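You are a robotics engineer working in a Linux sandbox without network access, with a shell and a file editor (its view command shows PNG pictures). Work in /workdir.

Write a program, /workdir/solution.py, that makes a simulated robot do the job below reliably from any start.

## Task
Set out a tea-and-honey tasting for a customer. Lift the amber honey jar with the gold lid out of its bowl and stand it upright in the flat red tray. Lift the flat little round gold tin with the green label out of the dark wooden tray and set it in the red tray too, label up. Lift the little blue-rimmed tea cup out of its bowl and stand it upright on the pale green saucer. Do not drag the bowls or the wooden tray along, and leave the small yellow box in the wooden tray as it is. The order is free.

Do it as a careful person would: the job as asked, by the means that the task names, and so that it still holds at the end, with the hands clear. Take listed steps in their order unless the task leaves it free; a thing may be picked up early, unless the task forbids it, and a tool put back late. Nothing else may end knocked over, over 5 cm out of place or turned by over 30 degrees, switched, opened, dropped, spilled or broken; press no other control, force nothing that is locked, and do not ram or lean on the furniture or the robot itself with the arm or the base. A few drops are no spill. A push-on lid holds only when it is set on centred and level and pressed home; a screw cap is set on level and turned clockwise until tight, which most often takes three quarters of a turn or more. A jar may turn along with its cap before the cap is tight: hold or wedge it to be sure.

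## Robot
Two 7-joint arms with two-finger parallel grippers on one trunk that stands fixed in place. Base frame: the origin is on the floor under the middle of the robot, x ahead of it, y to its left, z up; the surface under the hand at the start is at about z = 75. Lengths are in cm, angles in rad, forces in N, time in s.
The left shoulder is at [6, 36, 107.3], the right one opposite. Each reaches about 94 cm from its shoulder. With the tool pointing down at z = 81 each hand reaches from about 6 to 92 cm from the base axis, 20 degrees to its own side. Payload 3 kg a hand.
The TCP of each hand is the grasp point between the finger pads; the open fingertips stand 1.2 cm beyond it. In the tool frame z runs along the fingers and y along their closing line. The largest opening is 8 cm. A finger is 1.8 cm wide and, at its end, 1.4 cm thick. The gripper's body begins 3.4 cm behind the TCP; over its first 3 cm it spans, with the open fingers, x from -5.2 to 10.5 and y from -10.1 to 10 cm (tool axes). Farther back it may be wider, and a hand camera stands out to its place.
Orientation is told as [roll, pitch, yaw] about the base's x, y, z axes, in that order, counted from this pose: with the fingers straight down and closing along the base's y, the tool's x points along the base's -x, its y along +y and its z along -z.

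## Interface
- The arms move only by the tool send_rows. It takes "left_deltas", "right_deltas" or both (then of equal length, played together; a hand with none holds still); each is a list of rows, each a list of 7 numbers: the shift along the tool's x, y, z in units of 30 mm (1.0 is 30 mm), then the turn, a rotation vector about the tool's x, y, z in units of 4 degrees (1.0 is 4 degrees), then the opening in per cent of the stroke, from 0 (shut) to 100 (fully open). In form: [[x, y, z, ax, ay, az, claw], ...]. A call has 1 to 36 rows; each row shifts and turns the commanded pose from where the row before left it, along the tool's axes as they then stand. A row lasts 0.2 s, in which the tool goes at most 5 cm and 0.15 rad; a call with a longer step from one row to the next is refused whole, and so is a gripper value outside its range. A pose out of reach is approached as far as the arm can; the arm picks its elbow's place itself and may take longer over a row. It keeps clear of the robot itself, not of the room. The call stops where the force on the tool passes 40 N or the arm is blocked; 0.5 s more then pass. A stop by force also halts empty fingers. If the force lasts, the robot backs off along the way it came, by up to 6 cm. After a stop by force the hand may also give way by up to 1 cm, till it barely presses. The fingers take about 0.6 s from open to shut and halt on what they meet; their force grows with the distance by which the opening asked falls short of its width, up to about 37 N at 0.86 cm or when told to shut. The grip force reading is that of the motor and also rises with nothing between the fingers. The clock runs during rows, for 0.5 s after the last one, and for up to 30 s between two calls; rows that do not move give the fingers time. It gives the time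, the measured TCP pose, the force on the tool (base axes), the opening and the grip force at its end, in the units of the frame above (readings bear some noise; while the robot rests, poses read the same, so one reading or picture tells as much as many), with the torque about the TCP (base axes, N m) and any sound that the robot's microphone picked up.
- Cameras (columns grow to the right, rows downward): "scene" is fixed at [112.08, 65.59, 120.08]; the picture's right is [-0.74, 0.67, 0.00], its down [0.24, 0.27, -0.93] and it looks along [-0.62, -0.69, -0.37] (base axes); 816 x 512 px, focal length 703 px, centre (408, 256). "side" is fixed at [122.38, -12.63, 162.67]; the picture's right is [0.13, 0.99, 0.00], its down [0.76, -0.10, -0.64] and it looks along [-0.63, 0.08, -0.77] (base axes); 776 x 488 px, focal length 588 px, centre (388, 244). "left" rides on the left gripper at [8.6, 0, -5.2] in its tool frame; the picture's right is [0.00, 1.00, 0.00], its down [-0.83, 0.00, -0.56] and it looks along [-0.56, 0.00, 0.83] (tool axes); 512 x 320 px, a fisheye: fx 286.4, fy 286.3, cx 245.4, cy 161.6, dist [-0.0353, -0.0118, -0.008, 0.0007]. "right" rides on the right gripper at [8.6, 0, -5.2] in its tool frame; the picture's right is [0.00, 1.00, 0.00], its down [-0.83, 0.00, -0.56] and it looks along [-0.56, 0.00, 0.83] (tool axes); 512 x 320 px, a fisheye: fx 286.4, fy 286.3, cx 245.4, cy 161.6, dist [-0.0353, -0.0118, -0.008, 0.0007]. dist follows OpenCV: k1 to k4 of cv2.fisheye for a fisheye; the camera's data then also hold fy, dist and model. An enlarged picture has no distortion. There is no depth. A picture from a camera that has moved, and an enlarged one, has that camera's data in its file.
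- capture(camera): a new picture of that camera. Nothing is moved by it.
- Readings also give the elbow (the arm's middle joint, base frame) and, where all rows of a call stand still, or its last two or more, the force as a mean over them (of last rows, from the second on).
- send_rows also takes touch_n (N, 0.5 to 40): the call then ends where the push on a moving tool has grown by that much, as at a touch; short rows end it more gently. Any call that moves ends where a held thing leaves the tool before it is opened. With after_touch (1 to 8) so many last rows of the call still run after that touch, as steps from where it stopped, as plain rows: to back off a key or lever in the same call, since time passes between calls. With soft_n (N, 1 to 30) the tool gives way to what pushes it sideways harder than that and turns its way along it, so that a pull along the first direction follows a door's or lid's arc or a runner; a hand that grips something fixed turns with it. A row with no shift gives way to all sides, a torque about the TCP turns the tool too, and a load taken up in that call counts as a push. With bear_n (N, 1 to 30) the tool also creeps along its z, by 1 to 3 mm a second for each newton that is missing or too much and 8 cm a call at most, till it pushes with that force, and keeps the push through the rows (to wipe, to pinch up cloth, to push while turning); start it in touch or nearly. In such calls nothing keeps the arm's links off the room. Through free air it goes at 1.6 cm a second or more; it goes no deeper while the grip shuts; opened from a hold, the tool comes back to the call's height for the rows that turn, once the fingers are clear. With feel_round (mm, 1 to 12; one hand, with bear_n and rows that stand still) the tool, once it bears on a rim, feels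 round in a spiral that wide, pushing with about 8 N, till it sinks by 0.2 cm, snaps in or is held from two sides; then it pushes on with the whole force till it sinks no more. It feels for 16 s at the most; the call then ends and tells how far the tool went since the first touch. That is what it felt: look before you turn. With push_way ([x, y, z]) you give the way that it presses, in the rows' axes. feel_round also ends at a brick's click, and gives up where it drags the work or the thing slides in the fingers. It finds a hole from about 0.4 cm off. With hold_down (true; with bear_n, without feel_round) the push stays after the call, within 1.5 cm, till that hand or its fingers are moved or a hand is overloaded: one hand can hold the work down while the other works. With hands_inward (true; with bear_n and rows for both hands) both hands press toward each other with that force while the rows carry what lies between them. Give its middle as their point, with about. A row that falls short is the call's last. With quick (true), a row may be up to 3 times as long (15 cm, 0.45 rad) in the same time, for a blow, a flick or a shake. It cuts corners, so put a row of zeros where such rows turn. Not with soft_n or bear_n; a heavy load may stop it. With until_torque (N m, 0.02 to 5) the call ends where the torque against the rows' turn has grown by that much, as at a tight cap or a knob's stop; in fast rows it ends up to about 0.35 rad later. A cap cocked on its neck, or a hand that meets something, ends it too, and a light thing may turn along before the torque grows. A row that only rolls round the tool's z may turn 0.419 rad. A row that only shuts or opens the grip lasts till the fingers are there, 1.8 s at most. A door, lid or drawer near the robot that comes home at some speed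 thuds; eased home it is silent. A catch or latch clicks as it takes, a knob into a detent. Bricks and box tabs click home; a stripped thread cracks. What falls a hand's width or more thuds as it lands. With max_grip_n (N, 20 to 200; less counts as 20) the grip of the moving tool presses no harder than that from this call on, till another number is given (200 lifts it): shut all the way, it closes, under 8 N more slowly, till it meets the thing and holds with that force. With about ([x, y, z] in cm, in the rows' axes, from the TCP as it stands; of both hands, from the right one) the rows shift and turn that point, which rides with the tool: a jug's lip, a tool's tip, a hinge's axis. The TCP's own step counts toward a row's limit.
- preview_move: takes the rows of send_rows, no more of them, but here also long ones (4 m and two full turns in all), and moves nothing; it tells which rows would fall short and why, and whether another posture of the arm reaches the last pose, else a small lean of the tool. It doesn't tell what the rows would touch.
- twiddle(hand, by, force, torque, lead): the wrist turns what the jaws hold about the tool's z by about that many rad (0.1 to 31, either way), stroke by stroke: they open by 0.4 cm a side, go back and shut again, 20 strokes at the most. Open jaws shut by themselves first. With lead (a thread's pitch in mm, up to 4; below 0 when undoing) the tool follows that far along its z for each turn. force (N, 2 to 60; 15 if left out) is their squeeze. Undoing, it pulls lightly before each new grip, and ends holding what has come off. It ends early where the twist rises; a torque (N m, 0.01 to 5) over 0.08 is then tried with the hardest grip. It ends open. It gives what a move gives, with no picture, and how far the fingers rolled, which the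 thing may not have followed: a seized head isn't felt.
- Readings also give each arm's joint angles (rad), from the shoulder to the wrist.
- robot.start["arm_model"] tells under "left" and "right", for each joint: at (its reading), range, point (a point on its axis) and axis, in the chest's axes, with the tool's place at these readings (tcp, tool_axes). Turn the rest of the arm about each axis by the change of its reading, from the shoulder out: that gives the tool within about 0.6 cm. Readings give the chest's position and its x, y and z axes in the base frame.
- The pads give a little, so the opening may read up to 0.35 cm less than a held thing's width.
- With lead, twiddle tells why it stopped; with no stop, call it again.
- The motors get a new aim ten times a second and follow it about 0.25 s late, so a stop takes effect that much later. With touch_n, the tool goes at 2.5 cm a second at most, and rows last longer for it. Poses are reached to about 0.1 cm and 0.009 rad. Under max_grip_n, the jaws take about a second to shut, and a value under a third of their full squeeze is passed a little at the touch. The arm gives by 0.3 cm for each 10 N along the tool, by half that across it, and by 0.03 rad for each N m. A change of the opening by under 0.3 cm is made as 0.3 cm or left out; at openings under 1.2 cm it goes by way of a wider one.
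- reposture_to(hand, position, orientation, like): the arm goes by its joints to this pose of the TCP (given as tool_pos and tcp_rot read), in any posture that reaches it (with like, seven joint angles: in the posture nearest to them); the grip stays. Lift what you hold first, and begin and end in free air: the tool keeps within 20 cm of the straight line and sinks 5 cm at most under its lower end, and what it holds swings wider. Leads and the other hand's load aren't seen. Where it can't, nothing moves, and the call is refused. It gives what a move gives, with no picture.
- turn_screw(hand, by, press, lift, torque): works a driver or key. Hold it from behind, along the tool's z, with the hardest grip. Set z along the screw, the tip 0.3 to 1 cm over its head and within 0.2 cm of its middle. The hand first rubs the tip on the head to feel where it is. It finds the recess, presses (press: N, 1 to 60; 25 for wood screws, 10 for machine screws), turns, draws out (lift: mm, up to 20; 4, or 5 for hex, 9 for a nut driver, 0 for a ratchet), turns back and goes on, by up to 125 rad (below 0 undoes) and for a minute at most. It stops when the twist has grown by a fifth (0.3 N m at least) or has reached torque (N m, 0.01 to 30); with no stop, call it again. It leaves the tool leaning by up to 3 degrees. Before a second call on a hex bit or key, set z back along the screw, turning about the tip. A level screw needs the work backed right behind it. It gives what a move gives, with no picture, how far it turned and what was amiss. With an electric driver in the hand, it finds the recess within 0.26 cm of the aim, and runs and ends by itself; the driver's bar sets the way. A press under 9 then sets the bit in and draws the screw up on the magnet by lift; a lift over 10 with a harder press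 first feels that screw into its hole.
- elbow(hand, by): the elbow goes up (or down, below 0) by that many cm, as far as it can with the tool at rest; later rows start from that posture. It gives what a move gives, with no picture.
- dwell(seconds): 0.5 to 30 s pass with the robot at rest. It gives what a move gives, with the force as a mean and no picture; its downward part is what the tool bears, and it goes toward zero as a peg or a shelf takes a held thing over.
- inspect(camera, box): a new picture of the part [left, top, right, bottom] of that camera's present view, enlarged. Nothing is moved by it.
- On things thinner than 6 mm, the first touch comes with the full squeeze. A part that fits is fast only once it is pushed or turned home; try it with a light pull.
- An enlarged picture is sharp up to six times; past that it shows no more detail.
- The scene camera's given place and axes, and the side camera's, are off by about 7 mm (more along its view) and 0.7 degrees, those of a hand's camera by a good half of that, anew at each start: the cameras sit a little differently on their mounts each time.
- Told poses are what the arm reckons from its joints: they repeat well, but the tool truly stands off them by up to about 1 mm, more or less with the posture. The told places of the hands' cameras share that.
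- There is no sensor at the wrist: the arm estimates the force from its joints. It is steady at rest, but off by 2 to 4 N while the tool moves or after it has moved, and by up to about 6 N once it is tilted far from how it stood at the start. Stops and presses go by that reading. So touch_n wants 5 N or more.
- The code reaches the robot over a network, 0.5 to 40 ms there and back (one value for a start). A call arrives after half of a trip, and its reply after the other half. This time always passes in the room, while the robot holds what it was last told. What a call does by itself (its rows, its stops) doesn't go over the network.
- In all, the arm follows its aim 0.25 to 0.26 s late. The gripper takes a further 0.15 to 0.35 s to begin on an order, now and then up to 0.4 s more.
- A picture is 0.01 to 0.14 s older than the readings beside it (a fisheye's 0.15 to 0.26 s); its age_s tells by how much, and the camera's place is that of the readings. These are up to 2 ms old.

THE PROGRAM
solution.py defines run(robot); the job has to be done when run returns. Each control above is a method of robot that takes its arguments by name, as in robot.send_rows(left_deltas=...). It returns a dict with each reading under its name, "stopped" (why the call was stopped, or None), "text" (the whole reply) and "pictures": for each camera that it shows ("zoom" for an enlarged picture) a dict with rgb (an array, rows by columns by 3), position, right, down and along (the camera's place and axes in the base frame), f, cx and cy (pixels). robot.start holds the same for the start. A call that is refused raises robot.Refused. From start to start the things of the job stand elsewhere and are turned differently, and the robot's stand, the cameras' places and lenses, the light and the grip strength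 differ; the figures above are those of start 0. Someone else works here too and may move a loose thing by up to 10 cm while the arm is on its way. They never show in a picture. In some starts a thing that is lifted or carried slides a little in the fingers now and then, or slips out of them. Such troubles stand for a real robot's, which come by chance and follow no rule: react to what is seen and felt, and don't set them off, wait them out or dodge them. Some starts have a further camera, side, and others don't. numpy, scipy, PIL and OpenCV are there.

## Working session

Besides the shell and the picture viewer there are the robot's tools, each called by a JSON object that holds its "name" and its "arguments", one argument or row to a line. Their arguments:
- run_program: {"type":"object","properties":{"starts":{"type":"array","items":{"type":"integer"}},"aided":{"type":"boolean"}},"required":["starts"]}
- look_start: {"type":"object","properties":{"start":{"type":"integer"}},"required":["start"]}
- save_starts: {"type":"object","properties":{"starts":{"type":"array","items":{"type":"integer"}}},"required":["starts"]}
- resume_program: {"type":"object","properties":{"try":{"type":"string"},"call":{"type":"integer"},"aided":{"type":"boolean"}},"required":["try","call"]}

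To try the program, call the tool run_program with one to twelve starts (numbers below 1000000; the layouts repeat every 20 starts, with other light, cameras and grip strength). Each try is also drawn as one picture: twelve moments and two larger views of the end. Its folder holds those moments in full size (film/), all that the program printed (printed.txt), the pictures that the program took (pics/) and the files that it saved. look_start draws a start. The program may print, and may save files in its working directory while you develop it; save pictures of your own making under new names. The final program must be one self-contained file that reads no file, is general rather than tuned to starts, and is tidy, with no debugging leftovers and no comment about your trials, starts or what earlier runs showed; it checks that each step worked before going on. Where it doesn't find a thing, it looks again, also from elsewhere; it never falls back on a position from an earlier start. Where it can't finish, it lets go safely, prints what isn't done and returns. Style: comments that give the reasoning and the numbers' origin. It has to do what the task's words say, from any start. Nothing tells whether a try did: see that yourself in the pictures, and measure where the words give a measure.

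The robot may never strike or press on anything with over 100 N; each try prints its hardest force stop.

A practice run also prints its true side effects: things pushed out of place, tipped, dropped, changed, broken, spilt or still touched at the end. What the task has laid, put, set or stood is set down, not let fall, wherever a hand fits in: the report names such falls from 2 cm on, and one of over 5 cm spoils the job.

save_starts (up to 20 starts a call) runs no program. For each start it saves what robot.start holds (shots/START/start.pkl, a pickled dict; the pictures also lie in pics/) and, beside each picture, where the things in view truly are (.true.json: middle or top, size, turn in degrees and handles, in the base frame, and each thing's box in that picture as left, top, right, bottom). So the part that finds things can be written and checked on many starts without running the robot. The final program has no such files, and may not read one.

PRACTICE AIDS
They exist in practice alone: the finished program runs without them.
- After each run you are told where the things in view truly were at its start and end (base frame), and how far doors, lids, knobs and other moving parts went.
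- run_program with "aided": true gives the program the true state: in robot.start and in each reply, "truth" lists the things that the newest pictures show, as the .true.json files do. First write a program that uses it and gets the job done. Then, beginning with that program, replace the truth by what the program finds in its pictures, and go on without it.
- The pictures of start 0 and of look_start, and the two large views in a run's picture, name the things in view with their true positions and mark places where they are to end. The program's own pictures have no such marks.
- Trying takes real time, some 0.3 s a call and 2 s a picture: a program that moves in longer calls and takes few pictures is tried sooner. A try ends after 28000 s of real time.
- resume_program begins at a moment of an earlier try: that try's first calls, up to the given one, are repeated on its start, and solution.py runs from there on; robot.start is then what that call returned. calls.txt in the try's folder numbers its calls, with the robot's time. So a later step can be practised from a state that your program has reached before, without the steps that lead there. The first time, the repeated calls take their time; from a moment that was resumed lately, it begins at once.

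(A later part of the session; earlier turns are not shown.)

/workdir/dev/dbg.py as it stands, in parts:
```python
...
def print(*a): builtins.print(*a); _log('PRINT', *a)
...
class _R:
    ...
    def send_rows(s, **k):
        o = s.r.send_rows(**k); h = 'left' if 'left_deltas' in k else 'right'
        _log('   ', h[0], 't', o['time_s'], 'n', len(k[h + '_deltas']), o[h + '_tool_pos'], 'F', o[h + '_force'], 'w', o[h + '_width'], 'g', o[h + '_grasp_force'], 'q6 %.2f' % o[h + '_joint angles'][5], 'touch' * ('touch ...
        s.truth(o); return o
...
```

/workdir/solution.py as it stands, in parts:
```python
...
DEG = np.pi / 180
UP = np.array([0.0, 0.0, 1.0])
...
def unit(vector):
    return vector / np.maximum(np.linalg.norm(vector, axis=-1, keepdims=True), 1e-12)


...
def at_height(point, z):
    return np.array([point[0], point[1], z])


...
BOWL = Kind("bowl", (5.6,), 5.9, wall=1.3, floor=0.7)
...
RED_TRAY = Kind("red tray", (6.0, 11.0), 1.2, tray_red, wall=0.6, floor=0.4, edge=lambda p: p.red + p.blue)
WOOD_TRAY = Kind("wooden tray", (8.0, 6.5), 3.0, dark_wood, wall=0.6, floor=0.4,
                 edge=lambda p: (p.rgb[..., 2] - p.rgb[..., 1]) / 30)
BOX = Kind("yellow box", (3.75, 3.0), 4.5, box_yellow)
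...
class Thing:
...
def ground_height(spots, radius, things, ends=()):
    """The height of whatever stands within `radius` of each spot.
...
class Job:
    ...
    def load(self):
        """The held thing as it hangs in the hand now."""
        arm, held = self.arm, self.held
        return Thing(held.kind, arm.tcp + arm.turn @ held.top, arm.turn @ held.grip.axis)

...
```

View /workdir/dev/v_ends_036.png

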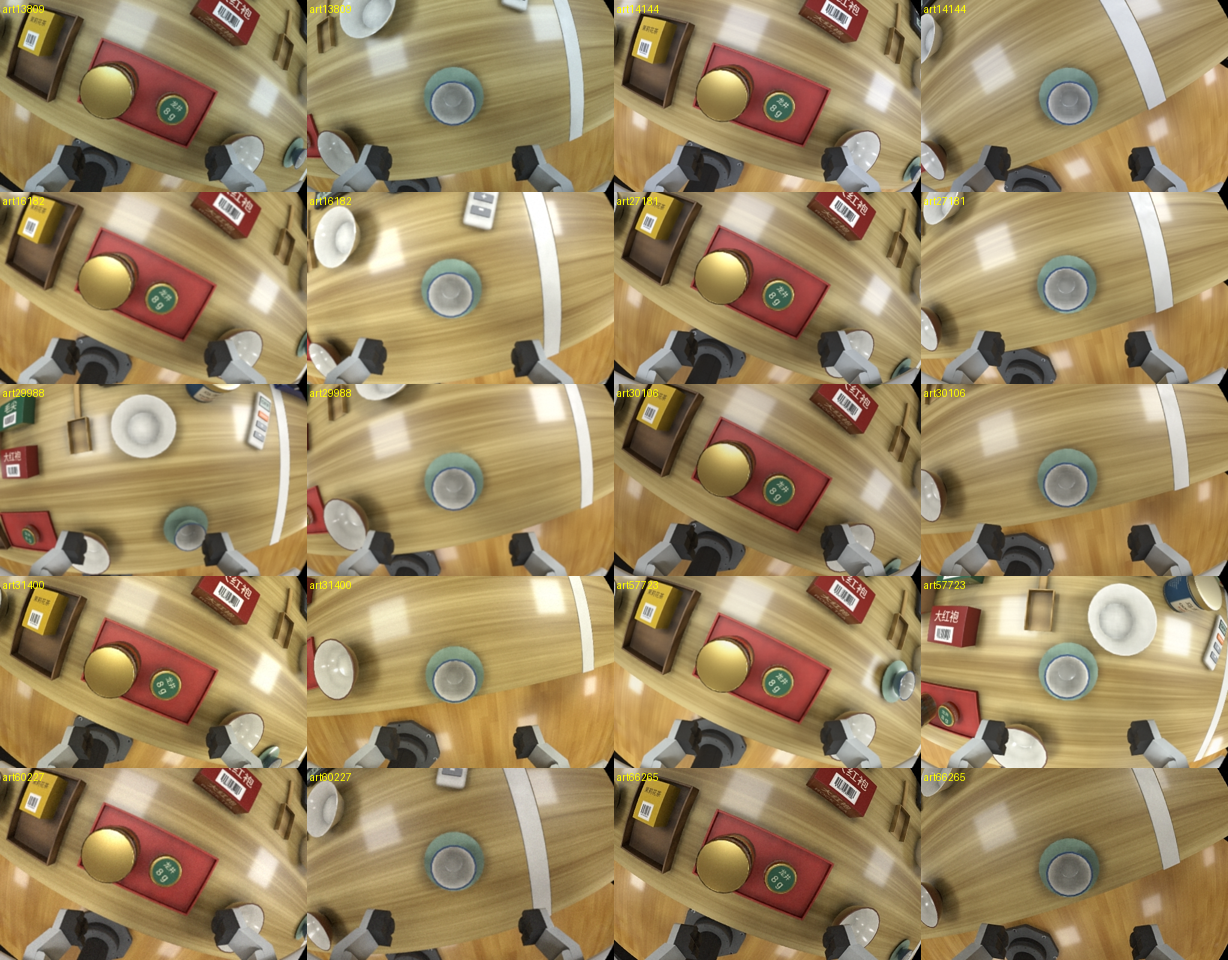

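```bash
cd /workdir
cat > dev/x_way.py <<'EOF'
# dev test: let the jar go somewhere along a way with a given bow, and tell what comes of it
import os, json
def run(robot):
    cfg = json.load(open('/workdir/dev/cases.json'))
    n = len([d for d in os.listdir('/workdir/runs') if os.path.exists(f'/workdir/runs/{d}/film.png')])
    bow, at = cfg['cases'][(n - cfg['base']) % len(cfg['cases'])]
    s = robot.start
    tcp = np.array(s["left_tool_pos"]); turn = Rotation.from_euler("xyz", s["left_tcp_rot"]).as_matrix() @ np.diag([-1, 1, -1])
    def truth():
        T = {}
        for t in robot.capture(camera='scene')['truth']:
            if t['name'] != 'tea bowl' or t['centre'][1] > 0: T[t['name']] = t
        return T
    T = truth()
    mk = lambda k, n: Thing(k, at_height(T[n]['centre'], T[n]['foot_top_z'][1]), yaw=(T[n]['yaw'] + 90) * DEG)
    things = [mk(BOWL, 'tea bowl'), mk(WOOD_TRAY, 'tin tray'), mk(BOX, 'tea sample box'), mk(RED_TRAY, 'void card tray')]
    start = at_height(T['honey jar']['centre'], T['honey jar']['foot_top_z'][0]); end = things[3].top + [0, 5.25, 0]
    line = at_height(end - start, 0); parts = np.linspace(0, 1, int(np.linalg.norm(line) / 1.5) + 2)[:, None]
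    aside = unit(np.cross(UP, line)) * np.minimum(1, 4 * np.minimum(parts, 1 - parts))
    spots = start + parts * line + bow * aside
    heights = ground_height(spots, 4.6, things, ends=(0, -1)) + cfg['gap']
    apart = abs(np.arange(len(spots))[:, None] - np.arange(len(spots)))
    spots[:, 2] = (heights - 2 * np.maximum(apart - 1, 0)).max(1)
    pts = np.vstack([start, spots[:at + 1]])
    rows = [list(d @ turn / 3) + [0, 0, 0, 0] for d in np.diff(pts, axis=0)]
    rows[-1][6] = 100
    robot.send_rows(left_deltas=rows + [[0] * 6 + [100]] * 3)
    robot.send_rows(left_deltas=[list(3 * UP @ turn / 3) + [0, 0, 0, 100]] * 3)
    robot.dwell(seconds=6)
    U = truth()
    print('bow', bow, 'at', at, np.round(spots[at], 1), {k: (U[k]['centre'], U[k]['tilt']) for k in ('honey jar', 'tea bowl') if k in U})
EOF
python - <<'EOF'
import json,os
n=len([d for d in os.listdir('/workdir/runs') if os.path.exists(f'/workdir/runs/{d}/film.png')])
json.dump(dict(base=n,gap=1.5,cases=[[b,a] for b in (-5.5,3) for a in (2,3,4,5,7,10,13,16)]),open('/workdir/dev/cases.json','w'))
EOF
cat dev/s[0-9]_*.py dev/x_way.py > solution.py
```

```text
(no output)
```

{"name": "resume_program", "arguments": {
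  "try": "036_start27181",
  "call": 78,
  "aided": true
}}

```text
start 27181: the program ran to its end; ended at 127 s after 5 calls; force stops 0; side effects: farm honey tipped; farm honey on the floor; farm honey was dropped, not set down; picture: runs/039_start27181/film.png
truly, at the start (base frame, cm): honey jar middle [74.0, 39.3, 81.6], turned -90.0 degrees; void card tray bed top [74.0, 0.0, 75.4], turned -90.0 degrees; sample tea tin middle [70.0, 22.3, 76.9], turned -90.0 degrees; tea cup middle [71.0, -20.7, 77.8], turned -90.0 degrees; saucer middle [70.6, -54.7, 75.6], turned -80.0 degrees; tea sample box middle [77.3, 22.3, 77.6], turned -90.0 degrees; tea bowl middle [71.0, -20.7, 77.9], turned -90.0 degrees; void card tray middle [74.0, 0.0, 75.6], turned -90.0 degrees
truly, at the end (base frame, cm): honey jar middle [94.0, 35.4, 3.6], turned -138.0 degrees; void card tray bed top [74.0, 0.0, 75.4], turned -90.0 degrees; sample tea tin middle [74.3, -3.1, 76.9], turned -112.0 degrees; tea cup middle [71.0, -20.7, 77.8], turned -90.0 degrees; saucer middle [70.6, -54.7, 75.6], turned -80.0 degrees; tea sample box middle [77.6, 20.3, 77.6], turned -81.0 degrees; tea bowl middle [74.4, 39.3, 77.9], turned -104.0 degrees; tin tray middle [74.4, 19.6, 76.5], turned -80.0 degrees; tea box sleeve middle [92.0, 40.0, 75.1], turned -92.0 degrees; open gift box front flap middle [96.2, 17.0, 91.2], turned to 100.0 degrees (shut 0.0, open 170.0); tea box sleeve middle [99.5, 39.6, 75.1], turned -92.0 degrees; unsealed tea pouch middle [100.0, 53.0, 75.5]; open gift box middle [103.0, 17.0, 81.5], turned -90.0 degrees; tea box sleeve middle [107.0, 39.2, 75.1], turned -90.0 degrees; open gift box rear flap middle [109.8, 17.0, 91.2], turned to 100.0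 degrees (shut 0.0, open 170.0); void card tray middle [74.0, 0.0, 75.6], turned -90.0 degrees
truly, parts that move: open gift box front flap turns from 0 (shut) to 170 (open) degrees: 100 at the start, 100 to 100 on the way, 100 at the end; open gift box rear flap turns from 0 (shut) to 170 (open) degrees: 100 at the start, 100 to 100 on the way, 100 at the end; air conditioner remote minus key slides from 0 (shut) to 2 (open) mm: -0 at the start, -0 to -0 on the way, -0 at the end; air conditioner remote plus key slides from 0 (shut) to 2 (open) mm: -0 at the start, -0 to -0 on the way, -0 at the end; tea scale tare key slides from 0 (shut) to 2 (open) mm: -0 at the start, -0 to -0 on the way, -0 at the end
bow -5.5 at 2 [72.1 36.3 82.4] {'honey jar': ([94.0, 35.4, 3.6], 91), 'tea bowl': ([74.4, 39.3, 77.9], 0)}
```

{"name": "resume_program", "arguments": {
  "try": "036_start27181",
  "call": 78,
  "aided": true
}}

```text
start 27181: the program ran to its end; ended at 127 s after 5 calls; force stops 0; side effects: bowl black tipped; farm honey tipped; farm honey on the floor; bowl black was pushed out of place; farm honey was dropped, not set down; picture: runs/040_start27181/film.png
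truly, at the start (base frame, cm): honey jar middle [74.0, 39.3, 81.6], turned -90.0 degrees; void card tray bed top [74.0, 0.0, 75.4], turned -90.0 degrees; sample tea tin middle [70.0, 22.3, 76.9], turned -90.0 degrees; tea cup middle [71.0, -20.7, 77.8], turned -90.0 degrees; saucer middle [70.6, -54.7, 75.6], turned -80.0 degrees; tea sample box middle [77.3, 22.3, 77.6], turned -90.0 degrees; tea bowl middle [71.0, -20.7, 77.9], turned -90.0 degrees; void card tray middle [74.0, 0.0, 75.6], turned -90.0 degrees
truly, at the end (base frame, cm): honey jar middle [26.7, 12.5, 3.6], turned 49.0 degrees; void card tray bed top [74.0, 0.0, 75.4], turned -90.0 degrees; sample tea tin middle [74.3, -3.1, 76.9], turned -112.0 degrees; tea cup middle [71.0, -20.7, 77.8], turned -90.0 degrees; saucer middle [70.6, -54.7, 75.6], turned -80.0 degrees; tea sample box middle [77.3, 21.7, 77.6], turned -86.0 degrees; tea bowl middle [74.9, 42.4, 78.7], turned -128.0 degrees; tin tray middle [74.0, 21.4, 76.5], turned -85.0 degrees; open gift box front flap middle [96.2, 17.0, 91.2], turned to 100.0 degrees (shut 0.0, open 170.0); tea box sleeve middle [92.0, 40.0, 75.1], turned -92.0 degrees; tea box sleeve middle [99.5, 39.6, 75.1], turned -92.0 degrees; open gift box middle [103.0, 17.0, 81.5], turned -90.0 degrees; unsealed tea pouch middle [100.0, 53.0, 75.5]; void card tray middle [74.0, 0.0, 75.6], turned -90.0 degrees; tea box sleeve middle [107.0, 39.2, 75.1], turned -90.0 degrees; open gift box rear flap middle [109.8, 17.0, 91.2], turned to 100.0 degrees (shut 0.0, open 170.0)
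truly, parts that move: open gift box front flap turns from 0 (shut) to 170 (open) degrees: 100 at the start, 100 to 100 on the way, 100 at the end; open gift box rear flap turns from 0 (shut) to 170 (open) degrees: 100 at the start, 100 to 100 on the way, 100 at the end
bow -5.5 at 3 [71.1 34.9 82.4] {'honey jar': ([26.7, 12.5, 3.6], 91), 'tea bowl': ([74.9, 42.4, 78.7], 55)}
```

{"name": "resume_program", "arguments": {
  "try": "036_start27181",
  "call": 78,
  "aided": true
}}

```text
start 27181: the program ran to its end; ended at 127 s after 5 calls; force stops 0; side effects: farm honey tipped; farm honey on the floor; farm honey was dropped, not set down; picture: runs/041_start27181/film.png
truly, at the start (base frame, cm): honey jar middle [74.0, 39.3, 81.6], turned -90.0 degrees; void card tray bed top [74.0, 0.0, 75.4], turned -90.0 degrees; sample tea tin middle [70.0, 22.3, 76.9], turned -90.0 degrees; tea cup middle [71.0, -20.7, 77.8], turned -90.0 degrees; saucer middle [70.6, -54.7, 75.6], turned -80.0 degrees; tea sample box middle [77.3, 22.3, 77.6], turned -90.0 degrees; tea bowl middle [71.0, -20.7, 77.9], turned -90.0 degrees; void card tray middle [74.0, 0.0, 75.6], turned -90.0 degrees
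truly, at the end (base frame, cm): honey jar middle [27.2, 10.4, 3.5], turned 54.0 degrees; void card tray bed top [74.0, 0.0, 75.4], turned -90.0 degrees; sample tea tin middle [74.3, -3.1, 76.9], turned -112.0 degrees; tea cup middle [71.0, -20.7, 77.8], turned -90.0 degrees; saucer middle [70.6, -54.7, 75.6], turned -80.0 degrees; tea sample box middle [77.3, 22.3, 77.6], turned -90.0 degrees; tea bowl middle [73.3, 41.0, 77.9], turned -62.0 degrees; tin tray middle [74.0, 22.2, 76.5], turned -89.0 degrees; open gift box front flap middle [96.2, 17.0, 91.2], turned to 100.0 degrees (shut 0.0, open 170.0); tea box sleeve middle [92.0, 40.0, 75.1], turned -92.0 degrees; tea box sleeve middle [99.5, 39.6, 75.1], turned -92.0 degrees; void card tray middle [74.0, 0.0, 75.6], turned -90.0 degrees; open gift box middle [103.0, 17.0, 81.5], turned -90.0 degrees; unsealed tea pouch middle [100.0, 53.0, 75.5]; open gift box rear flap middle [109.8, 17.0, 91.2], turned to 100.0 degrees (shut 0.0, open 170.0); tea box sleeve middle [107.0, 39.2, 75.1], turned -90.0 degrees
truly, parts that move: open gift box front flap turns from 0 (shut) to 170 (open) degrees: 100 at the start, 100 to 100 on the way, 100 at the end; open gift box rear flap turns from 0 (shut) to 170 (open) degrees: 100 at the start, 100 to 100 on the way, 100 at the end
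bow -5.5 at 4 [70.2 33.4 82.4] {'honey jar': ([27.2, 10.4, 3.5], 91), 'tea bowl': ([73.3, 41.0, 77.9], 0)}
```

{"name": "resume_program", "arguments": {
  "try": "036_start27181",
  "call": 78,
  "aided": true
}}

```text
start 27181: the program ran to its end; ended at 127 s after 5 calls; force stops 0; side effects: farm honey tipped; bowl black was pushed out of place; farm honey was dropped, not set down; honey jar was let fall 8 cm into its place; picture: runs/042_start27181/film.png
truly, at the start (base frame, cm): honey jar middle [74.0, 39.3, 81.6], turned -90.0 degrees; void card tray bed top [74.0, 0.0, 75.4], turned -90.0 degrees; sample tea tin middle [70.0, 22.3, 76.9], turned -90.0 degrees; tea cup middle [71.0, -20.7, 77.8], turned -90.0 degrees; saucer middle [70.6, -54.7, 75.6], turned -80.0 degrees; tea sample box middle [77.3, 22.3, 77.6], turned -90.0 degrees; tea bowl middle [71.0, -20.7, 77.9], turned -90.0 degrees; void card tray middle [74.0, 0.0, 75.6], turned -90.0 degrees
truly, at the end (base frame, cm): honey jar middle [63.7, 37.4, 78.6], turned -166.0 degrees; void card tray bed top [74.0, 0.0, 75.4], turned -90.0 degrees; sample tea tin middle [74.3, -3.1, 76.9], turned -112.0 degrees; tea cup middle [71.0, -20.7, 77.8], turned -90.0 degrees; saucer middle [70.6, -54.7, 75.6], turned -80.0 degrees; tea sample box middle [77.3, 22.3, 77.6], turned -90.0 degrees; tea bowl middle [75.1, 43.2, 77.9], turned -139.0 degrees; tin tray middle [74.0, 22.3, 76.5], turned -90.0 degrees; open gift box front flap middle [96.2, 17.0, 91.2], turned to 100.0 degrees (shut 0.0, open 170.0); tea box sleeve middle [92.0, 40.0, 75.1], turned -92.0 degrees; tea box sleeve middle [99.5, 39.6, 75.1], turned -92.0 degrees; void card tray middle [74.0,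 0.0, 75.6], turned -90.0 degrees; open gift box middle [103.0, 17.0, 81.5], turned -90.0 degrees; unsealed tea pouch middle [100.0, 53.0, 75.5]; open gift box rear flap middle [109.8, 17.0, 91.2], turned to 100.0 degrees (shut 0.0, open 170.0); tea box sleeve middle [107.0, 39.2, 75.1], turned -90.0 degrees
truly, parts that move: open gift box front flap turns from 0 (shut) to 170 (open) degrees: 100 at the start, 100 to 100 on the way, 100 at the end; open gift box rear flap turns from 0 (shut) to 170 (open) degrees: 100 at the start, 100 to 100 on the way, 100 at the end
bow -5.5 at 5 [69.2 31.9 82.4] {'honey jar': ([63.7, 37.4, 78.6], 91), 'tea bowl': ([75.1, 43.2, 77.9], 0)}
```

{"name": "resume_program", "arguments": {
  "try": "036_start27181",
  "call": 78,
  "aided": true
}}

```text
start 27181: the program ran to its end; ended at 128 s after 5 calls; force stops 0; side effects: farm honey tipped; picture: runs/043_start27181/film.png
truly, at the start (base frame, cm): honey jar middle [74.0, 39.3, 81.6], turned -90.0 degrees; void card tray bed top [74.0, 0.0, 75.4], turned -90.0 degrees; sample tea tin middle [70.0, 22.3, 76.9], turned -90.0 degrees; tea cup middle [71.0, -20.7, 77.8], turned -90.0 degrees; saucer middle [70.6, -54.7, 75.6], turned -80.0 degrees; tea sample box middle [77.3, 22.3, 77.6], turned -90.0 degrees; tea bowl middle [71.0, -20.7, 77.9], turned -90.0 degrees; void card tray middle [74.0, 0.0, 75.6], turned -90.0 degrees
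truly, at the end (base frame, cm): honey jar middle [64.1, 35.9, 78.6], turned -177.0 degrees; void card tray bed top [74.0, 0.0, 75.4], turned -90.0 degrees; sample tea tin middle [74.3, -3.1, 76.9], turned -112.0 degrees; tea cup middle [71.0, -20.7, 77.8], turned -90.0 degrees; saucer middle [70.6, -54.7, 75.6], turned -80.0 degrees; tea sample box middle [77.3, 22.3, 77.6], turned -90.0 degrees; tin tray middle [74.0, 22.3, 76.5], turned -90.0 degrees; tea bowl middle [75.8, 42.2, 77.9], turned -119.0 degrees; open gift box front flap middle [96.2, 17.0, 91.2], turned to 100.0 degrees (shut 0.0, open 170.0); tea box sleeve middle [92.0, 40.0, 75.1], turned -92.0 degrees; void card tray middle [74.0, 0.0, 75.6], turned -90.0 degrees; tea box sleeve middle [99.5, 39.6, 75.1], turned -92.0 degrees; open gift box middle [103.0, 17.0, 81.5], turned -90.0 degrees; open gift box rear flap middle [109.8, 17.0, 91.2], turned to 100.0 degrees (shut 0.0, open 170.0); unsealed tea pouch middle [100.0, 53.0, 75.5]
truly, parts that move: open gift box front flap turns from 0 (shut) to 170 (open) degrees: 100 at the start, 100 to 100 on the way, 100 at the end; open gift box rear flap turns from 0 (shut) to 170 (open) degrees: 100 at the start, 100 to 100 on the way, 100 at the end
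bow -5.5 at 7 [68.5 28.9 80.4] {'honey jar': ([64.1, 35.9, 78.6], 91), 'tea bowl': ([75.8, 42.2, 77.9], 0)}
```

{"name": "resume_program", "arguments": {
  "try": "036_start27181",
  "call": 78,
  "aided": true
}}

```text
start 27181: the program ran to its end; ended at 128 s after 5 calls; force stops 0; side effects: none; picture: runs/044_start27181/film.png
truly, at the start (base frame, cm): honey jar middle [74.0, 39.3, 81.6], turned -90.0 degrees; void card tray bed top [74.0, 0.0, 75.4], turned -90.0 degrees; sample tea tin middle [70.0, 22.3, 76.9], turned -90.0 degrees; tea cup middle [71.0, -20.7, 77.8], turned -90.0 degrees; saucer middle [70.6, -54.7, 75.6], turned -80.0 degrees; tea sample box middle [77.3, 22.3, 77.6], turned -90.0 degrees; tea bowl middle [71.0, -20.7, 77.9], turned -90.0 degrees; void card tray middle [74.0, 0.0, 75.6], turned -90.0 degrees
truly, at the end (base frame, cm): honey jar middle [70.8, 24.1, 81.1], turned -93.0 degrees; void card tray bed top [74.0, 0.0, 75.4], turned -90.0 degrees; sample tea tin middle [74.3, -3.1, 76.9], turned -112.0 degrees; tea cup middle [71.0, -20.7, 77.8], turned -90.0 degrees; saucer middle [70.6, -54.7, 75.6], turned -80.0 degrees; tea sample box middle [78.0, 22.1, 77.6], turned -90.0 degrees; tin tray middle [74.1, 22.3, 76.5], turned -90.0 degrees; tea bowl middle [74.0, 39.3, 77.9], turned -90.0 degrees; open gift box front flap middle [96.2, 17.0, 91.2], turned to 100.0 degrees (shut 0.0, open 170.0); void card tray middle [74.0, 0.0, 75.6], turned -90.0 degrees; tea box sleeve middle [92.0, 40.0, 75.1], turned -92.0 degrees; open gift box middle [103.0, 17.0, 81.5], turned -90.0 degrees; tea box sleeve middle [99.5, 39.6, 75.1], turned -92.0 degrees; open gift box rear flap middle [109.8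, 17.0, 91.2], turned to 100.0 degrees (shut 0.0, open 170.0); tea carton middle [93.0, -6.0, 77.5], turned -97.0 degrees
truly, parts that move: open gift box front flap turns from 0 (shut) to 170 (open) degrees: 100 at the start, 100 to 100 on the way, 100 at the end; open gift box rear flap turns from 0 (shut) to 170 (open) degrees: 100 at the start, 100 to 100 on the way, 100 at the end
bow -5.5 at 10 [68.5 24.5 79.5] {'honey jar': ([70.8, 24.1, 81.1], 33), 'tea bowl': ([74.0, 39.3, 77.9], 0)}
```

{"name": "resume_program", "arguments": {
  "try": "036_start27181",
  "call": 78,
  "aided": true
}}

```text
start 27181: the program ran to its end; ended at 129 s after 5 calls; force stops 0; side effects: none; picture: runs/045_start27181/film.png
truly, at the start (base frame, cm): honey jar middle [74.0, 39.3, 81.6], turned -90.0 degrees; void card tray bed top [74.0, 0.0, 75.4], turned -90.0 degrees; sample tea tin middle [70.0, 22.3, 76.9], turned -90.0 degrees; tea cup middle [71.0, -20.7, 77.8], turned -90.0 degrees; saucer middle [70.6, -54.7, 75.6], turned -80.0 degrees; tea sample box middle [77.3, 22.3, 77.6], turned -90.0 degrees; tea bowl middle [71.0, -20.7, 77.9], turned -90.0 degrees; void card tray middle [74.0, 0.0, 75.6], turned -90.0 degrees
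truly, at the end (base frame, cm): honey jar middle [70.7, 20.0, 81.1], turned -90.0 degrees; void card tray bed top [74.0, 0.0, 75.4], turned -90.0 degrees; sample tea tin middle [74.3, -3.1, 76.9], turned -112.0 degrees; tea cup middle [71.0, -20.7, 77.8], turned -90.0 degrees; saucer middle [70.6, -54.7, 75.6], turned -80.0 degrees; tea sample box middle [78.1, 22.5, 77.6], turned -89.0 degrees; tin tray middle [74.3, 22.3, 76.5], turned -90.0 degrees; tea bowl middle [74.0, 39.3, 77.9], turned -90.0 degrees; open gift box front flap middle [96.2, 17.0, 91.2], turned to 100.0 degrees (shut 0.0, open 170.0); void card tray middle [74.0, 0.0, 75.6], turned -90.0 degrees; tea box sleeve middle [92.0, 40.0, 75.1], turned -92.0 degrees; open gift box middle [103.0, 17.0, 81.5], turned -90.0 degrees; tea carton middle [93.0, -6.0, 77.5], turned -97.0 degrees; open gift box rear flap middle [109.8, 17.0, 91.2], turned to 100.0 degrees (shut 0.0, open 170.0); tea box sleeve middle [99.5, 39.6, 75.1], turned -92.0 degrees; tea bowl middle [71.0, -20.7, 77.9], turned -90.0 degrees
truly, parts that move: open gift box front flap turns from 0 (shut) to 170 (open) degrees: 100 at the start, 100 to 100 on the way, 100 at the end; open gift box rear flap turns from 0 (shut) to 170 (open) degrees: 100 at the start, 100 to 100 on the way, 100 at the end
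bow -5.5 at 13 [68.5 20.1 79.5] {'honey jar': ([70.7, 20.0, 81.1], 31), 'tea bowl': ([74.0, 39.3, 77.9], 0)}
```

{"name": "resume_program", "arguments": {
  "try": "036_start27181",
  "call": 78,
  "aided": true
}}

```text
start 27181: the program ran to its end; ended at 129 s after 5 calls; force stops 0; side effects: farm honey tipped; picture: runs/046_start27181/film.png
truly, at the start (base frame, cm): honey jar middle [74.0, 39.3, 81.6], turned -90.0 degrees; void card tray bed top [74.0, 0.0, 75.4], turned -90.0 degrees; sample tea tin middle [70.0, 22.3, 76.9], turned -90.0 degrees; tea cup middle [71.0, -20.7, 77.8], turned -90.0 degrees; saucer middle [70.6, -54.7, 75.6], turned -80.0 degrees; tea sample box middle [77.3, 22.3, 77.6], turned -90.0 degrees; tea bowl middle [71.0, -20.7, 77.9], turned -90.0 degrees; void card tray middle [74.0, 0.0, 75.6], turned -90.0 degrees
truly, at the end (base frame, cm): honey jar middle [72.8, 4.8, 78.9], turned -166.0 degrees; void card tray bed top [73.8, -0.7, 75.4], turned -87.0 degrees; sample tea tin middle [74.2, -3.6, 76.9], turned -109.0 degrees; tea cup middle [71.0, -20.7, 77.8], turned -90.0 degrees; saucer middle [70.6, -54.7, 75.6], turned -80.0 degrees; tea sample box middle [77.3, 22.3, 77.6], turned -90.0 degrees; tin tray middle [74.0, 22.3, 76.5], turned -90.0 degrees; void card tray middle [73.8, -0.7, 75.6], turned -87.0 degrees; open gift box front flap middle [96.2, 17.0, 91.2], turned to 100.0 degrees (shut 0.0, open 170.0); tea bowl middle [74.0, 39.3, 77.9], turned -90.0 degrees; tea carton middle [93.0, -6.0, 77.5], turned -97.0 degrees; open gift box middle [103.0, 17.0, 81.5], turned -90.0 degrees; tea box sleeve middle [92.0, 40.0, 75.1], turned -92.0 degrees; tea bowl middle [71.0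, -20.7, 77.9], turned -90.0 degrees; open gift box rear flap middle [109.8, 17.0, 91.2], turned to 100.0 degrees (shut 0.0, open 170.0); tea box sleeve middle [99.5, 39.6, 75.1], turned -92.0 degrees
truly, parts that move: open gift box front flap turns from 0 (shut) to 170 (open) degrees: 100 at the start, 100 to 100 on the way, 100 at the end; open gift box rear flap turns from 0 (shut) to 170 (open) degrees: 100 at the start, 100 to 100 on the way, 100 at the end
bow -5.5 at 16 [68.5 15.6 79.5] {'honey jar': ([72.8, 4.8, 78.9], 91), 'tea bowl': ([74.0, 39.3, 77.9], 0)}
```

{"name": "resume_program", "arguments": {
  "try": "036_start27181",
  "call": 78,
  "aided": true
}}

```text
start 27181: the program ran to its end; ended at 127 s after 5 calls; force stops 0; side effects: bowl black tipped; farm honey tipped; bowl black was pushed out of place; farm honey was dropped, not set down; honey jar was let fall 6 cm into its place; picture: runs/047_start27181/film.png
truly, at the start (base frame, cm): honey jar middle [74.0, 39.3, 81.6], turned -90.0 degrees; void card tray bed top [74.0, 0.0, 75.4], turned -90.0 degrees; sample tea tin middle [70.0, 22.3, 76.9], turned -90.0 degrees; tea cup middle [71.0, -20.7, 77.8], turned -90.0 degrees; saucer middle [70.6, -54.7, 75.6], turned -80.0 degrees; tea sample box middle [77.3, 22.3, 77.6], turned -90.0 degrees; tea bowl middle [71.0, -20.7, 77.9], turned -90.0 degrees; void card tray middle [74.0, 0.0, 75.6], turned -90.0 degrees
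truly, at the end (base frame, cm): honey jar middle [79.7, 30.1, 78.6], turned -91.0 degrees; void card tray bed top [74.0, 0.0, 75.4], turned -90.0 degrees; sample tea tin middle [74.3, -3.1, 76.9], turned -112.0 degrees; tea cup middle [71.0, -20.7, 77.8], turned -90.0 degrees; saucer middle [70.6, -54.7, 75.6], turned -80.0 degrees; tea sample box middle [77.1, 20.3, 77.6], turned -94.0 degrees; tea bowl middle [74.2, 35.2, 79.0], turned -116.0 degrees; tin tray middle [73.7, 20.4, 76.5], turned -94.0 degrees; tea box sleeve middle [92.0, 40.0, 75.1], turned -92.0 degrees; open gift box front flap middle [96.2, 17.0, 91.2], turned to 100.0 degrees (shut 0.0, open 170.0); tea box sleeve middle [99.5, 39.6, 75.1], turned -92.0 degrees; unsealed tea pouch middle [100.0, 53.0, 75.5]; open gift box middle [103.0, 17.0, 81.5], turned -90.0 degrees; tea box sleeve middle [107.0, 39.2, 75.1], turned -90.0 degrees; open gift box rear flap middle [109.8, 17.0, 91.2], turned to 100.0 degrees (shut 0.0, open 170.0); void card tray middle [74.0, 0.0, 75.6], turned -90.0 degrees
truly, parts that move: open gift box front flap turns from 0 (shut) to 170 (open) degrees: 100 at the start, 100 to 100 on the way, 100 at the end; open gift box rear flap turns from 0 (shut) to 170 (open) degrees: 100 at the start, 100 to 100 on the way, 100 at the end
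bow 3 at 2 [75.  36.3 82.4] {'honey jar': ([79.7, 30.1, 78.6], 92), 'tea bowl': ([74.2, 35.2, 79.0], 72)}
```

{"name": "resume_program", "arguments": {
  "try": "036_start27181",
  "call": 78,
  "aided": true
}}

```text
start 27181: the program ran to its end; ended at 127 s after 5 calls; force stops 0; side effects: bowl black tipped; bowl black was pushed out of place; honey jar was let fall 4 cm into its place; picture: runs/048_start27181/film.png
truly, at the start (base frame, cm): honey jar middle [74.0, 39.3, 81.6], turned -90.0 degrees; void card tray bed top [74.0, 0.0, 75.4], turned -90.0 degrees; sample tea tin middle [70.0, 22.3, 76.9], turned -90.0 degrees; tea cup middle [71.0, -20.7, 77.8], turned -90.0 degrees; saucer middle [70.6, -54.7, 75.6], turned -80.0 degrees; tea sample box middle [77.3, 22.3, 77.6], turned -90.0 degrees; tea bowl middle [71.0, -20.7, 77.9], turned -90.0 degrees; void card tray middle [74.0, 0.0, 75.6], turned -90.0 degrees
truly, at the end (base frame, cm): honey jar middle [77.2, 33.0, 81.6], turned -76.0 degrees; void card tray bed top [74.0, 0.0, 75.4], turned -90.0 degrees; sample tea tin middle [74.3, -3.1, 76.9], turned -112.0 degrees; tea cup middle [71.0, -20.7, 77.8], turned -90.0 degrees; saucer middle [70.6, -54.7, 75.6], turned -80.0 degrees; tea sample box middle [77.3, 22.2, 77.6], turned -90.0 degrees; tea bowl middle [75.2, 35.9, 78.7], turned -101.0 degrees; tin tray middle [74.0, 22.1, 76.5], turned -90.0 degrees; open gift box front flap middle [96.2, 17.0, 91.2], turned to 100.0 degrees (shut 0.0, open 170.0); tea box sleeve middle [92.0, 40.0, 75.1], turned -92.0 degrees; tea box sleeve middle [99.5, 39.6, 75.1], turned -92.0 degrees; open gift box middle [103.0, 17.0, 81.5], turned -90.0 degrees; unsealed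 tea pouch middle [100.0, 53.0, 75.5]; open gift box rear flap middle [109.8, 17.0, 91.2], turned to 100.0 degrees (shut 0.0, open 170.0); tea box sleeve middle [107.0, 39.2, 75.1], turned -90.0 degrees; void card tray middle [74.0, 0.0, 75.6], turned -90.0 degrees
truly, parts that move: open gift box front flap turns from 0 (shut) to 170 (open) degrees: 100 at the start, 100 to 100 on the way, 100 at the end; open gift box rear flap turns from 0 (shut) to 170 (open) degrees: 100 at the start, 100 to 100 on the way, 100 at the end
bow 3 at 3 [75.6 34.9 82.4] {'honey jar': ([77.2, 33.0, 81.6], 25), 'tea bowl': ([75.2, 35.9, 78.7], 54)}
```

{"name": "resume_program", "arguments": {
  "try": "036_start27181",
  "call": 78,
  "aided": true
}}

```text
start 27181: the program ran to its end; ended at 127 s after 5 calls; force stops 0; side effects: farm honey tipped; farm honey was dropped, not set down; honey jar was let fall 7 cm into its place; picture: runs/049_start27181/film.png
truly, at the start (base frame, cm): honey jar middle [74.0, 39.3, 81.6], turned -90.0 degrees; void card tray bed top [74.0, 0.0, 75.4], turned -90.0 degrees; sample tea tin middle [70.0, 22.3, 76.9], turned -90.0 degrees; tea cup middle [71.0, -20.7, 77.8], turned -90.0 degrees; saucer middle [70.6, -54.7, 75.6], turned -80.0 degrees; tea sample box middle [77.3, 22.3, 77.6], turned -90.0 degrees; tea bowl middle [71.0, -20.7, 77.9], turned -90.0 degrees; void card tray middle [74.0, 0.0, 75.6], turned -90.0 degrees
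truly, at the end (base frame, cm): honey jar middle [84.9, 32.8, 78.6], turned -73.0 degrees; void card tray bed top [74.0, 0.0, 75.4], turned -90.0 degrees; sample tea tin middle [74.3, -3.1, 76.9], turned -112.0 degrees; tea cup middle [71.0, -20.7, 77.8], turned -90.0 degrees; saucer middle [70.6, -54.7, 75.6], turned -80.0 degrees; tea sample box middle [77.1, 21.9, 77.6], turned -90.0 degrees; tea bowl middle [74.3, 40.8, 77.9], turned -116.0 degrees; tin tray middle [73.7, 21.7, 76.5], turned -91.0 degrees; open gift box front flap middle [96.2, 17.0, 91.2], turned to 100.0 degrees (shut 0.0, open 170.0); tea box sleeve middle [92.0, 40.0, 75.1], turned -92.0 degrees; tea box sleeve middle [99.5, 39.6, 75.1], turned -92.0 degrees; open gift box middle [103.0, 17.0, 81.5], turned -90.0 degrees; open gift box rear flap middle [109.8, 17.0, 91.2], turned to 100.0 degrees (shut 0.0, open 170.0); unsealed tea pouch middle [100.0, 53.0, 75.5]; tea box sleeve middle [107.0, 39.2, 75.1], turned -90.0 degrees; void card tray middle [74.0, 0.0, 75.6], turned -90.0 degrees
truly, parts that move: open gift box front flap turns from 0 (shut) to 170 (open) degrees: 100 at the start, 100 to 100 on the way, 100 at the end; open gift box rear flap turns from 0 (shut) to 170 (open) degrees: 100 at the start, 100 to 100 on the way, 100 at the end
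bow 3 at 4 [76.1 33.4 82.4] {'honey jar': ([84.9, 32.8, 78.6], 91), 'tea bowl': ([74.3, 40.8, 77.9], 0)}
```

{"name": "resume_program", "arguments": {
  "try": "036_start27181",
  "call": 78,
  "aided": true
}}

```text
start 27181: the program ran to its end; ended at 127 s after 5 calls; force stops 0; side effects: bowl black tipped; bowl black was pushed out of place; honey jar was let fall 4 cm into its place; picture: runs/050_start27181/film.png
truly, at the start (base frame, cm): honey jar middle [74.0, 39.3, 81.6], turned -90.0 degrees; void card tray bed top [74.0, 0.0, 75.4], turned -90.0 degrees; sample tea tin middle [70.0, 22.3, 76.9], turned -90.0 degrees; tea cup middle [71.0, -20.7, 77.8], turned -90.0 degrees; saucer middle [70.6, -54.7, 75.6], turned -80.0 degrees; tea sample box middle [77.3, 22.3, 77.6], turned -90.0 degrees; tea bowl middle [71.0, -20.7, 77.9], turned -90.0 degrees; void card tray middle [74.0, 0.0, 75.6], turned -90.0 degrees
truly, at the end (base frame, cm): honey jar middle [77.4, 32.7, 81.4], turned -105.0 degrees; void card tray bed top [74.0, 0.0, 75.4], turned -90.0 degrees; sample tea tin middle [74.3, -3.1, 76.9], turned -112.0 degrees; tea cup middle [71.0, -20.7, 77.8], turned -90.0 degrees; saucer middle [70.6, -54.7, 75.6], turned -80.0 degrees; tea sample box middle [77.3, 22.3, 77.6], turned -90.0 degrees; tea bowl middle [74.8, 37.1, 78.9], turned -108.0 degrees; tin tray middle [74.0, 22.3, 76.5], turned -90.0 degrees; open gift box front flap middle [96.2, 17.0, 91.2], turned to 100.0 degrees (shut 0.0, open 170.0); tea box sleeve middle [92.0, 40.0, 75.1], turned -92.0 degrees; tea box sleeve middle [99.5, 39.6, 75.1], turned -92.0 degrees; open gift box middle [103.0, 17.0, 81.5], turned -90.0 degrees; open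 gift box rear flap middle [109.8, 17.0, 91.2], turned to 100.0 degrees (shut 0.0, open 170.0); unsealed tea pouch middle [100.0, 53.0, 75.5]; tea box sleeve middle [107.0, 39.2, 75.1], turned -90.0 degrees; void card tray middle [74.0, 0.0, 75.6], turned -90.0 degrees
truly, parts that move: open gift box front flap turns from 0 (shut) to 170 (open) degrees: 100 at the start, 100 to 100 on the way, 100 at the end; open gift box rear flap turns from 0 (shut) to 170 (open) degrees: 100 at the start, 100 to 100 on the way, 100 at the end
bow 3 at 5 [76.6 31.9 82.4] {'honey jar': ([77.4, 32.7, 81.4], 25), 'tea bowl': ([74.8, 37.1, 78.9], 63)}
```

{"name": "resume_program", "arguments": {
  "try": "036_start27181",
  "call": 78,
  "aided": true
}}

```text
start 27181: the program ran to its end; ended at 128 s after 5 calls; force stops 0; side effects: farm honey tipped; bowl black was pushed out of place; farm honey was dropped, not set down; picture: runs/051_start27181/film.png
truly, at the start (base frame, cm): honey jar middle [74.0, 39.3, 81.6], turned -90.0 degrees; void card tray bed top [74.0, 0.0, 75.4], turned -90.0 degrees; sample tea tin middle [70.0, 22.3, 76.9], turned -90.0 degrees; tea cup middle [71.0, -20.7, 77.8], turned -90.0 degrees; saucer middle [70.6, -54.7, 75.6], turned -80.0 degrees; tea sample box middle [77.3, 22.3, 77.6], turned -90.0 degrees; tea bowl middle [71.0, -20.7, 77.9], turned -90.0 degrees; void card tray middle [74.0, 0.0, 75.6], turned -90.0 degrees
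truly, at the end (base frame, cm): honey jar middle [81.6, 36.5, 78.6], turned -7.0 degrees; void card tray bed top [74.0, 0.0, 75.4], turned -90.0 degrees; sample tea tin middle [74.3, -3.1, 76.9], turned -112.0 degrees; tea cup middle [71.0, -20.7, 77.8], turned -90.0 degrees; saucer middle [70.6, -54.7, 75.6], turned -80.0 degrees; tea sample box middle [77.4, 19.4, 77.6], turned -87.0 degrees; tin tray middle [74.0, 22.3, 76.5], turned -90.0 degrees; open gift box front flap middle [96.2, 17.0, 91.2], turned to 100.0 degrees (shut 0.0, open 170.0); tea bowl middle [71.4, 46.1, 77.9], turned -63.0 degrees; tea box sleeve middle [92.0, 40.0, 75.1], turned -92.0 degrees; open gift box middle [103.0, 17.0, 81.5], turned -90.0 degrees; tea box sleeve middle [99.5, 39.6, 75.1], turned -92.0 degrees; open gift box rear flap middle [109.8, 17.0, 91.2], turned to 100.0 degrees (shut 0.0, open 170.0); void card tray middle [74.0, 0.0, 75.6], turned -90.0 degrees; tea box sleeve middle [107.0, 39.2, 75.1], turned -90.0 degrees; unsealed tea pouch middle [100.0, 53.0, 75.5]
truly, parts that move: open gift box front flap turns from 0 (shut) to 170 (open) degrees: 100 at the start, 100 to 100 on the way, 100 at the end; open gift box rear flap turns from 0 (shut) to 170 (open) degrees: 100 at the start, 100 to 100 on the way, 100 at the end
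bow 3 at 7 [77.  28.9 82.4] {'honey jar': ([81.6, 36.5, 78.6], 91), 'tea bowl': ([71.4, 46.1, 77.9], 0)}
```

{"name": "resume_program", "arguments": {
  "try": "036_start27181",
  "call": 78,
  "aided": true
}}

```text
start 27181: the program ran to its end; ended at 128 s after 5 calls; force stops 0; side effects: none; picture: runs/052_start27181/film.png
truly, at the start (base frame, cm): honey jar middle [74.0, 39.3, 81.6], turned -90.0 degrees; void card tray bed top [74.0, 0.0, 75.4], turned -90.0 degrees; sample tea tin middle [70.0, 22.3, 76.9], turned -90.0 degrees; tea cup middle [71.0, -20.7, 77.8], turned -90.0 degrees; saucer middle [70.6, -54.7, 75.6], turned -80.0 degrees; tea sample box middle [77.3, 22.3, 77.6], turned -90.0 degrees; tea bowl middle [71.0, -20.7, 77.9], turned -90.0 degrees; void card tray middle [74.0, 0.0, 75.6], turned -90.0 degrees
truly, at the end (base frame, cm): honey jar middle [76.9, 24.5, 84.6], turned -90.0 degrees; void card tray bed top [74.0, 0.0, 75.4], turned -90.0 degrees; sample tea tin middle [74.3, -3.1, 76.9], turned -112.0 degrees; tea cup middle [71.0, -20.7, 77.8], turned -90.0 degrees; saucer middle [70.6, -54.7, 75.6], turned -80.0 degrees; tea sample box middle [77.3, 22.3, 77.6], turned -90.0 degrees; open gift box front flap middle [96.2, 17.0, 91.2], turned to 100.0 degrees (shut 0.0, open 170.0); tin tray middle [74.0, 22.3, 76.5], turned -90.0 degrees; tea bowl middle [74.0, 39.3, 77.9], turned -90.0 degrees; tea box sleeve middle [92.0, 40.0, 75.1], turned -92.0 degrees; open gift box middle [103.0, 17.0, 81.5], turned -90.0 degrees; void card tray middle [74.0, 0.0, 75.6], turned -90.0 degrees; open gift box rear flap middle [109.8, 17.0, 91.2], turned to 100.0 degrees (shut 0.0, open 170.0); tea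 box sleeve middle [99.5, 39.6, 75.1], turned -92.0 degrees; tea carton middle [93.0, -6.0, 77.5], turned -97.0 degrees; tea box sleeve middle [107.0, 39.2, 75.1], turned -90.0 degrees
truly, parts that move: open gift box front flap turns from 0 (shut) to 170 (open) degrees: 100 at the start, 100 to 100 on the way, 100 at the end; open gift box rear flap turns from 0 (shut) to 170 (open) degrees: 100 at the start, 100 to 100 on the way, 100 at the end
bow 3 at 10 [77.  24.5 81.4] {'honey jar': ([76.9, 24.5, 84.6], 0), 'tea bowl': ([74.0, 39.3, 77.9], 0)}
```

{"name": "resume_program", "arguments": {
  "try": "036_start27181",
  "call": 78,
  "aided": true
}}

```text
start 27181: the program ran to its end; ended at 129 s after 5 calls; force stops 0; side effects: none; picture: runs/053_start27181/film.png
truly, at the start (base frame, cm): honey jar middle [74.0, 39.3, 81.6], turned -90.0 degrees; void card tray bed top [74.0, 0.0, 75.4], turned -90.0 degrees; sample tea tin middle [70.0, 22.3, 76.9], turned -90.0 degrees; tea cup middle [71.0, -20.7, 77.8], turned -90.0 degrees; saucer middle [70.6, -54.7, 75.6], turned -80.0 degrees; tea sample box middle [77.3, 22.3, 77.6], turned -90.0 degrees; tea bowl middle [71.0, -20.7, 77.9], turned -90.0 degrees; void card tray middle [74.0, 0.0, 75.6], turned -90.0 degrees
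truly, at the end (base frame, cm): honey jar middle [77.1, 19.9, 84.6], turned -90.0 degrees; void card tray bed top [74.0, 0.0, 75.4], turned -90.0 degrees; sample tea tin middle [74.3, -3.1, 76.9], turned -112.0 degrees; tea cup middle [71.0, -20.7, 77.8], turned -90.0 degrees; saucer middle [70.6, -54.7, 75.6], turned -80.0 degrees; tea sample box middle [77.3, 22.3, 77.6], turned -90.0 degrees; open gift box front flap middle [96.2, 17.0, 91.2], turned to 100.0 degrees (shut 0.0, open 170.0); tin tray middle [74.0, 22.3, 76.5], turned -90.0 degrees; tea bowl middle [74.0, 39.3, 77.9], turned -90.0 degrees; void card tray middle [74.0, 0.0, 75.6], turned -90.0 degrees; open gift box middle [103.0, 17.0, 81.5], turned -90.0 degrees; tea box sleeve middle [92.0, 40.0, 75.1], turned -92.0 degrees; open gift box rear flap middle [109.8, 17.0, 91.2], turned to 100.0 degrees (shut 0.0, open 170.0); tea carton middle [93.0, -6.0, 77.5], turned -97.0 degrees; tea box sleeve middle [99.5, 39.6, 75.1], turned -92.0 degrees; tea box sleeve middle [107.0, 39.2, 75.1], turned -90.0 degrees
truly, parts that move: open gift box front flap turns from 0 (shut) to 170 (open) degrees: 100 at the start, 100 to 100 on the way, 100 at the end; open gift box rear flap turns from 0 (shut) to 170 (open) degrees: 100 at the start, 100 to 100 on the way, 100 at the end
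bow 3 at 13 [77.  20.1 81.4] {'honey jar': ([77.1, 19.9, 84.6], 0), 'tea bowl': ([74.0, 39.3, 77.9], 0)}
```

{"name": "resume_program", "arguments": {
  "try": "036_start27181",
  "call": 78,
  "aided": true
}}

```text
start 27181: the program ran to its end; ended at 130 s after 5 calls; force stops 0; side effects: farm honey tipped; picture: runs/054_start27181/film.png
truly, at the start (base frame, cm): honey jar middle [74.0, 39.3, 81.6], turned -90.0 degrees; void card tray bed top [74.0, 0.0, 75.4], turned -90.0 degrees; sample tea tin middle [70.0, 22.3, 76.9], turned -90.0 degrees; tea cup middle [71.0, -20.7, 77.8], turned -90.0 degrees; saucer middle [70.6, -54.7, 75.6], turned -80.0 degrees; tea sample box middle [77.3, 22.3, 77.6], turned -90.0 degrees; tea bowl middle [71.0, -20.7, 77.9], turned -90.0 degrees; void card tray middle [74.0, 0.0, 75.6], turned -90.0 degrees
truly, at the end (base frame, cm): honey jar middle [77.3, 2.6, 78.9], turned 173.0 degrees; void card tray bed top [73.9, -1.0, 75.4], turned -91.0 degrees; sample tea tin middle [74.1, -6.2, 76.9], turned -106.0 degrees; tea cup middle [71.0, -20.7, 77.8], turned -90.0 degrees; saucer middle [70.6, -54.7, 75.6], turned -80.0 degrees; tea sample box middle [77.3, 22.3, 77.6], turned -90.0 degrees; open gift box front flap middle [96.2, 17.0, 91.2], turned to 100.0 degrees (shut 0.0, open 170.0); tin tray middle [74.0, 22.3, 76.5], turned -90.0 degrees; void card tray middle [73.9, -1.0, 75.6], turned -91.0 degrees; tea bowl middle [74.0, 39.3, 77.9], turned -90.0 degrees; open gift box middle [103.0, 17.0, 81.5], turned -90.0 degrees; open gift box rear flap middle [109.8, 17.0, 91.2], turned to 100.0 degrees (shut 0.0, open 170.0); tea carton middle [93.0, -6.0, 77.5], turned -97.0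 degrees; tea box sleeve middle [92.0, 40.0, 75.1], turned -92.0 degrees; tea box sleeve middle [99.5, 39.6, 75.1], turned -92.0 degrees; tea carton middle [105.0, -6.0, 77.5], turned -94.0 degrees
truly, parts that move: open gift box front flap turns from 0 (shut) to 170 (open) degrees: 100 at the start, 100 to 100 on the way, 100 at the end; open gift box rear flap turns from 0 (shut) to 170 (open) degrees: 100 at the start, 100 to 100 on the way, 100 at the end
bow 3 at 16 [77.  15.6 81.4] {'honey jar': ([77.3, 2.6, 78.9], 91), 'tea bowl': ([74.0, 39.3, 77.9], 0)}
```

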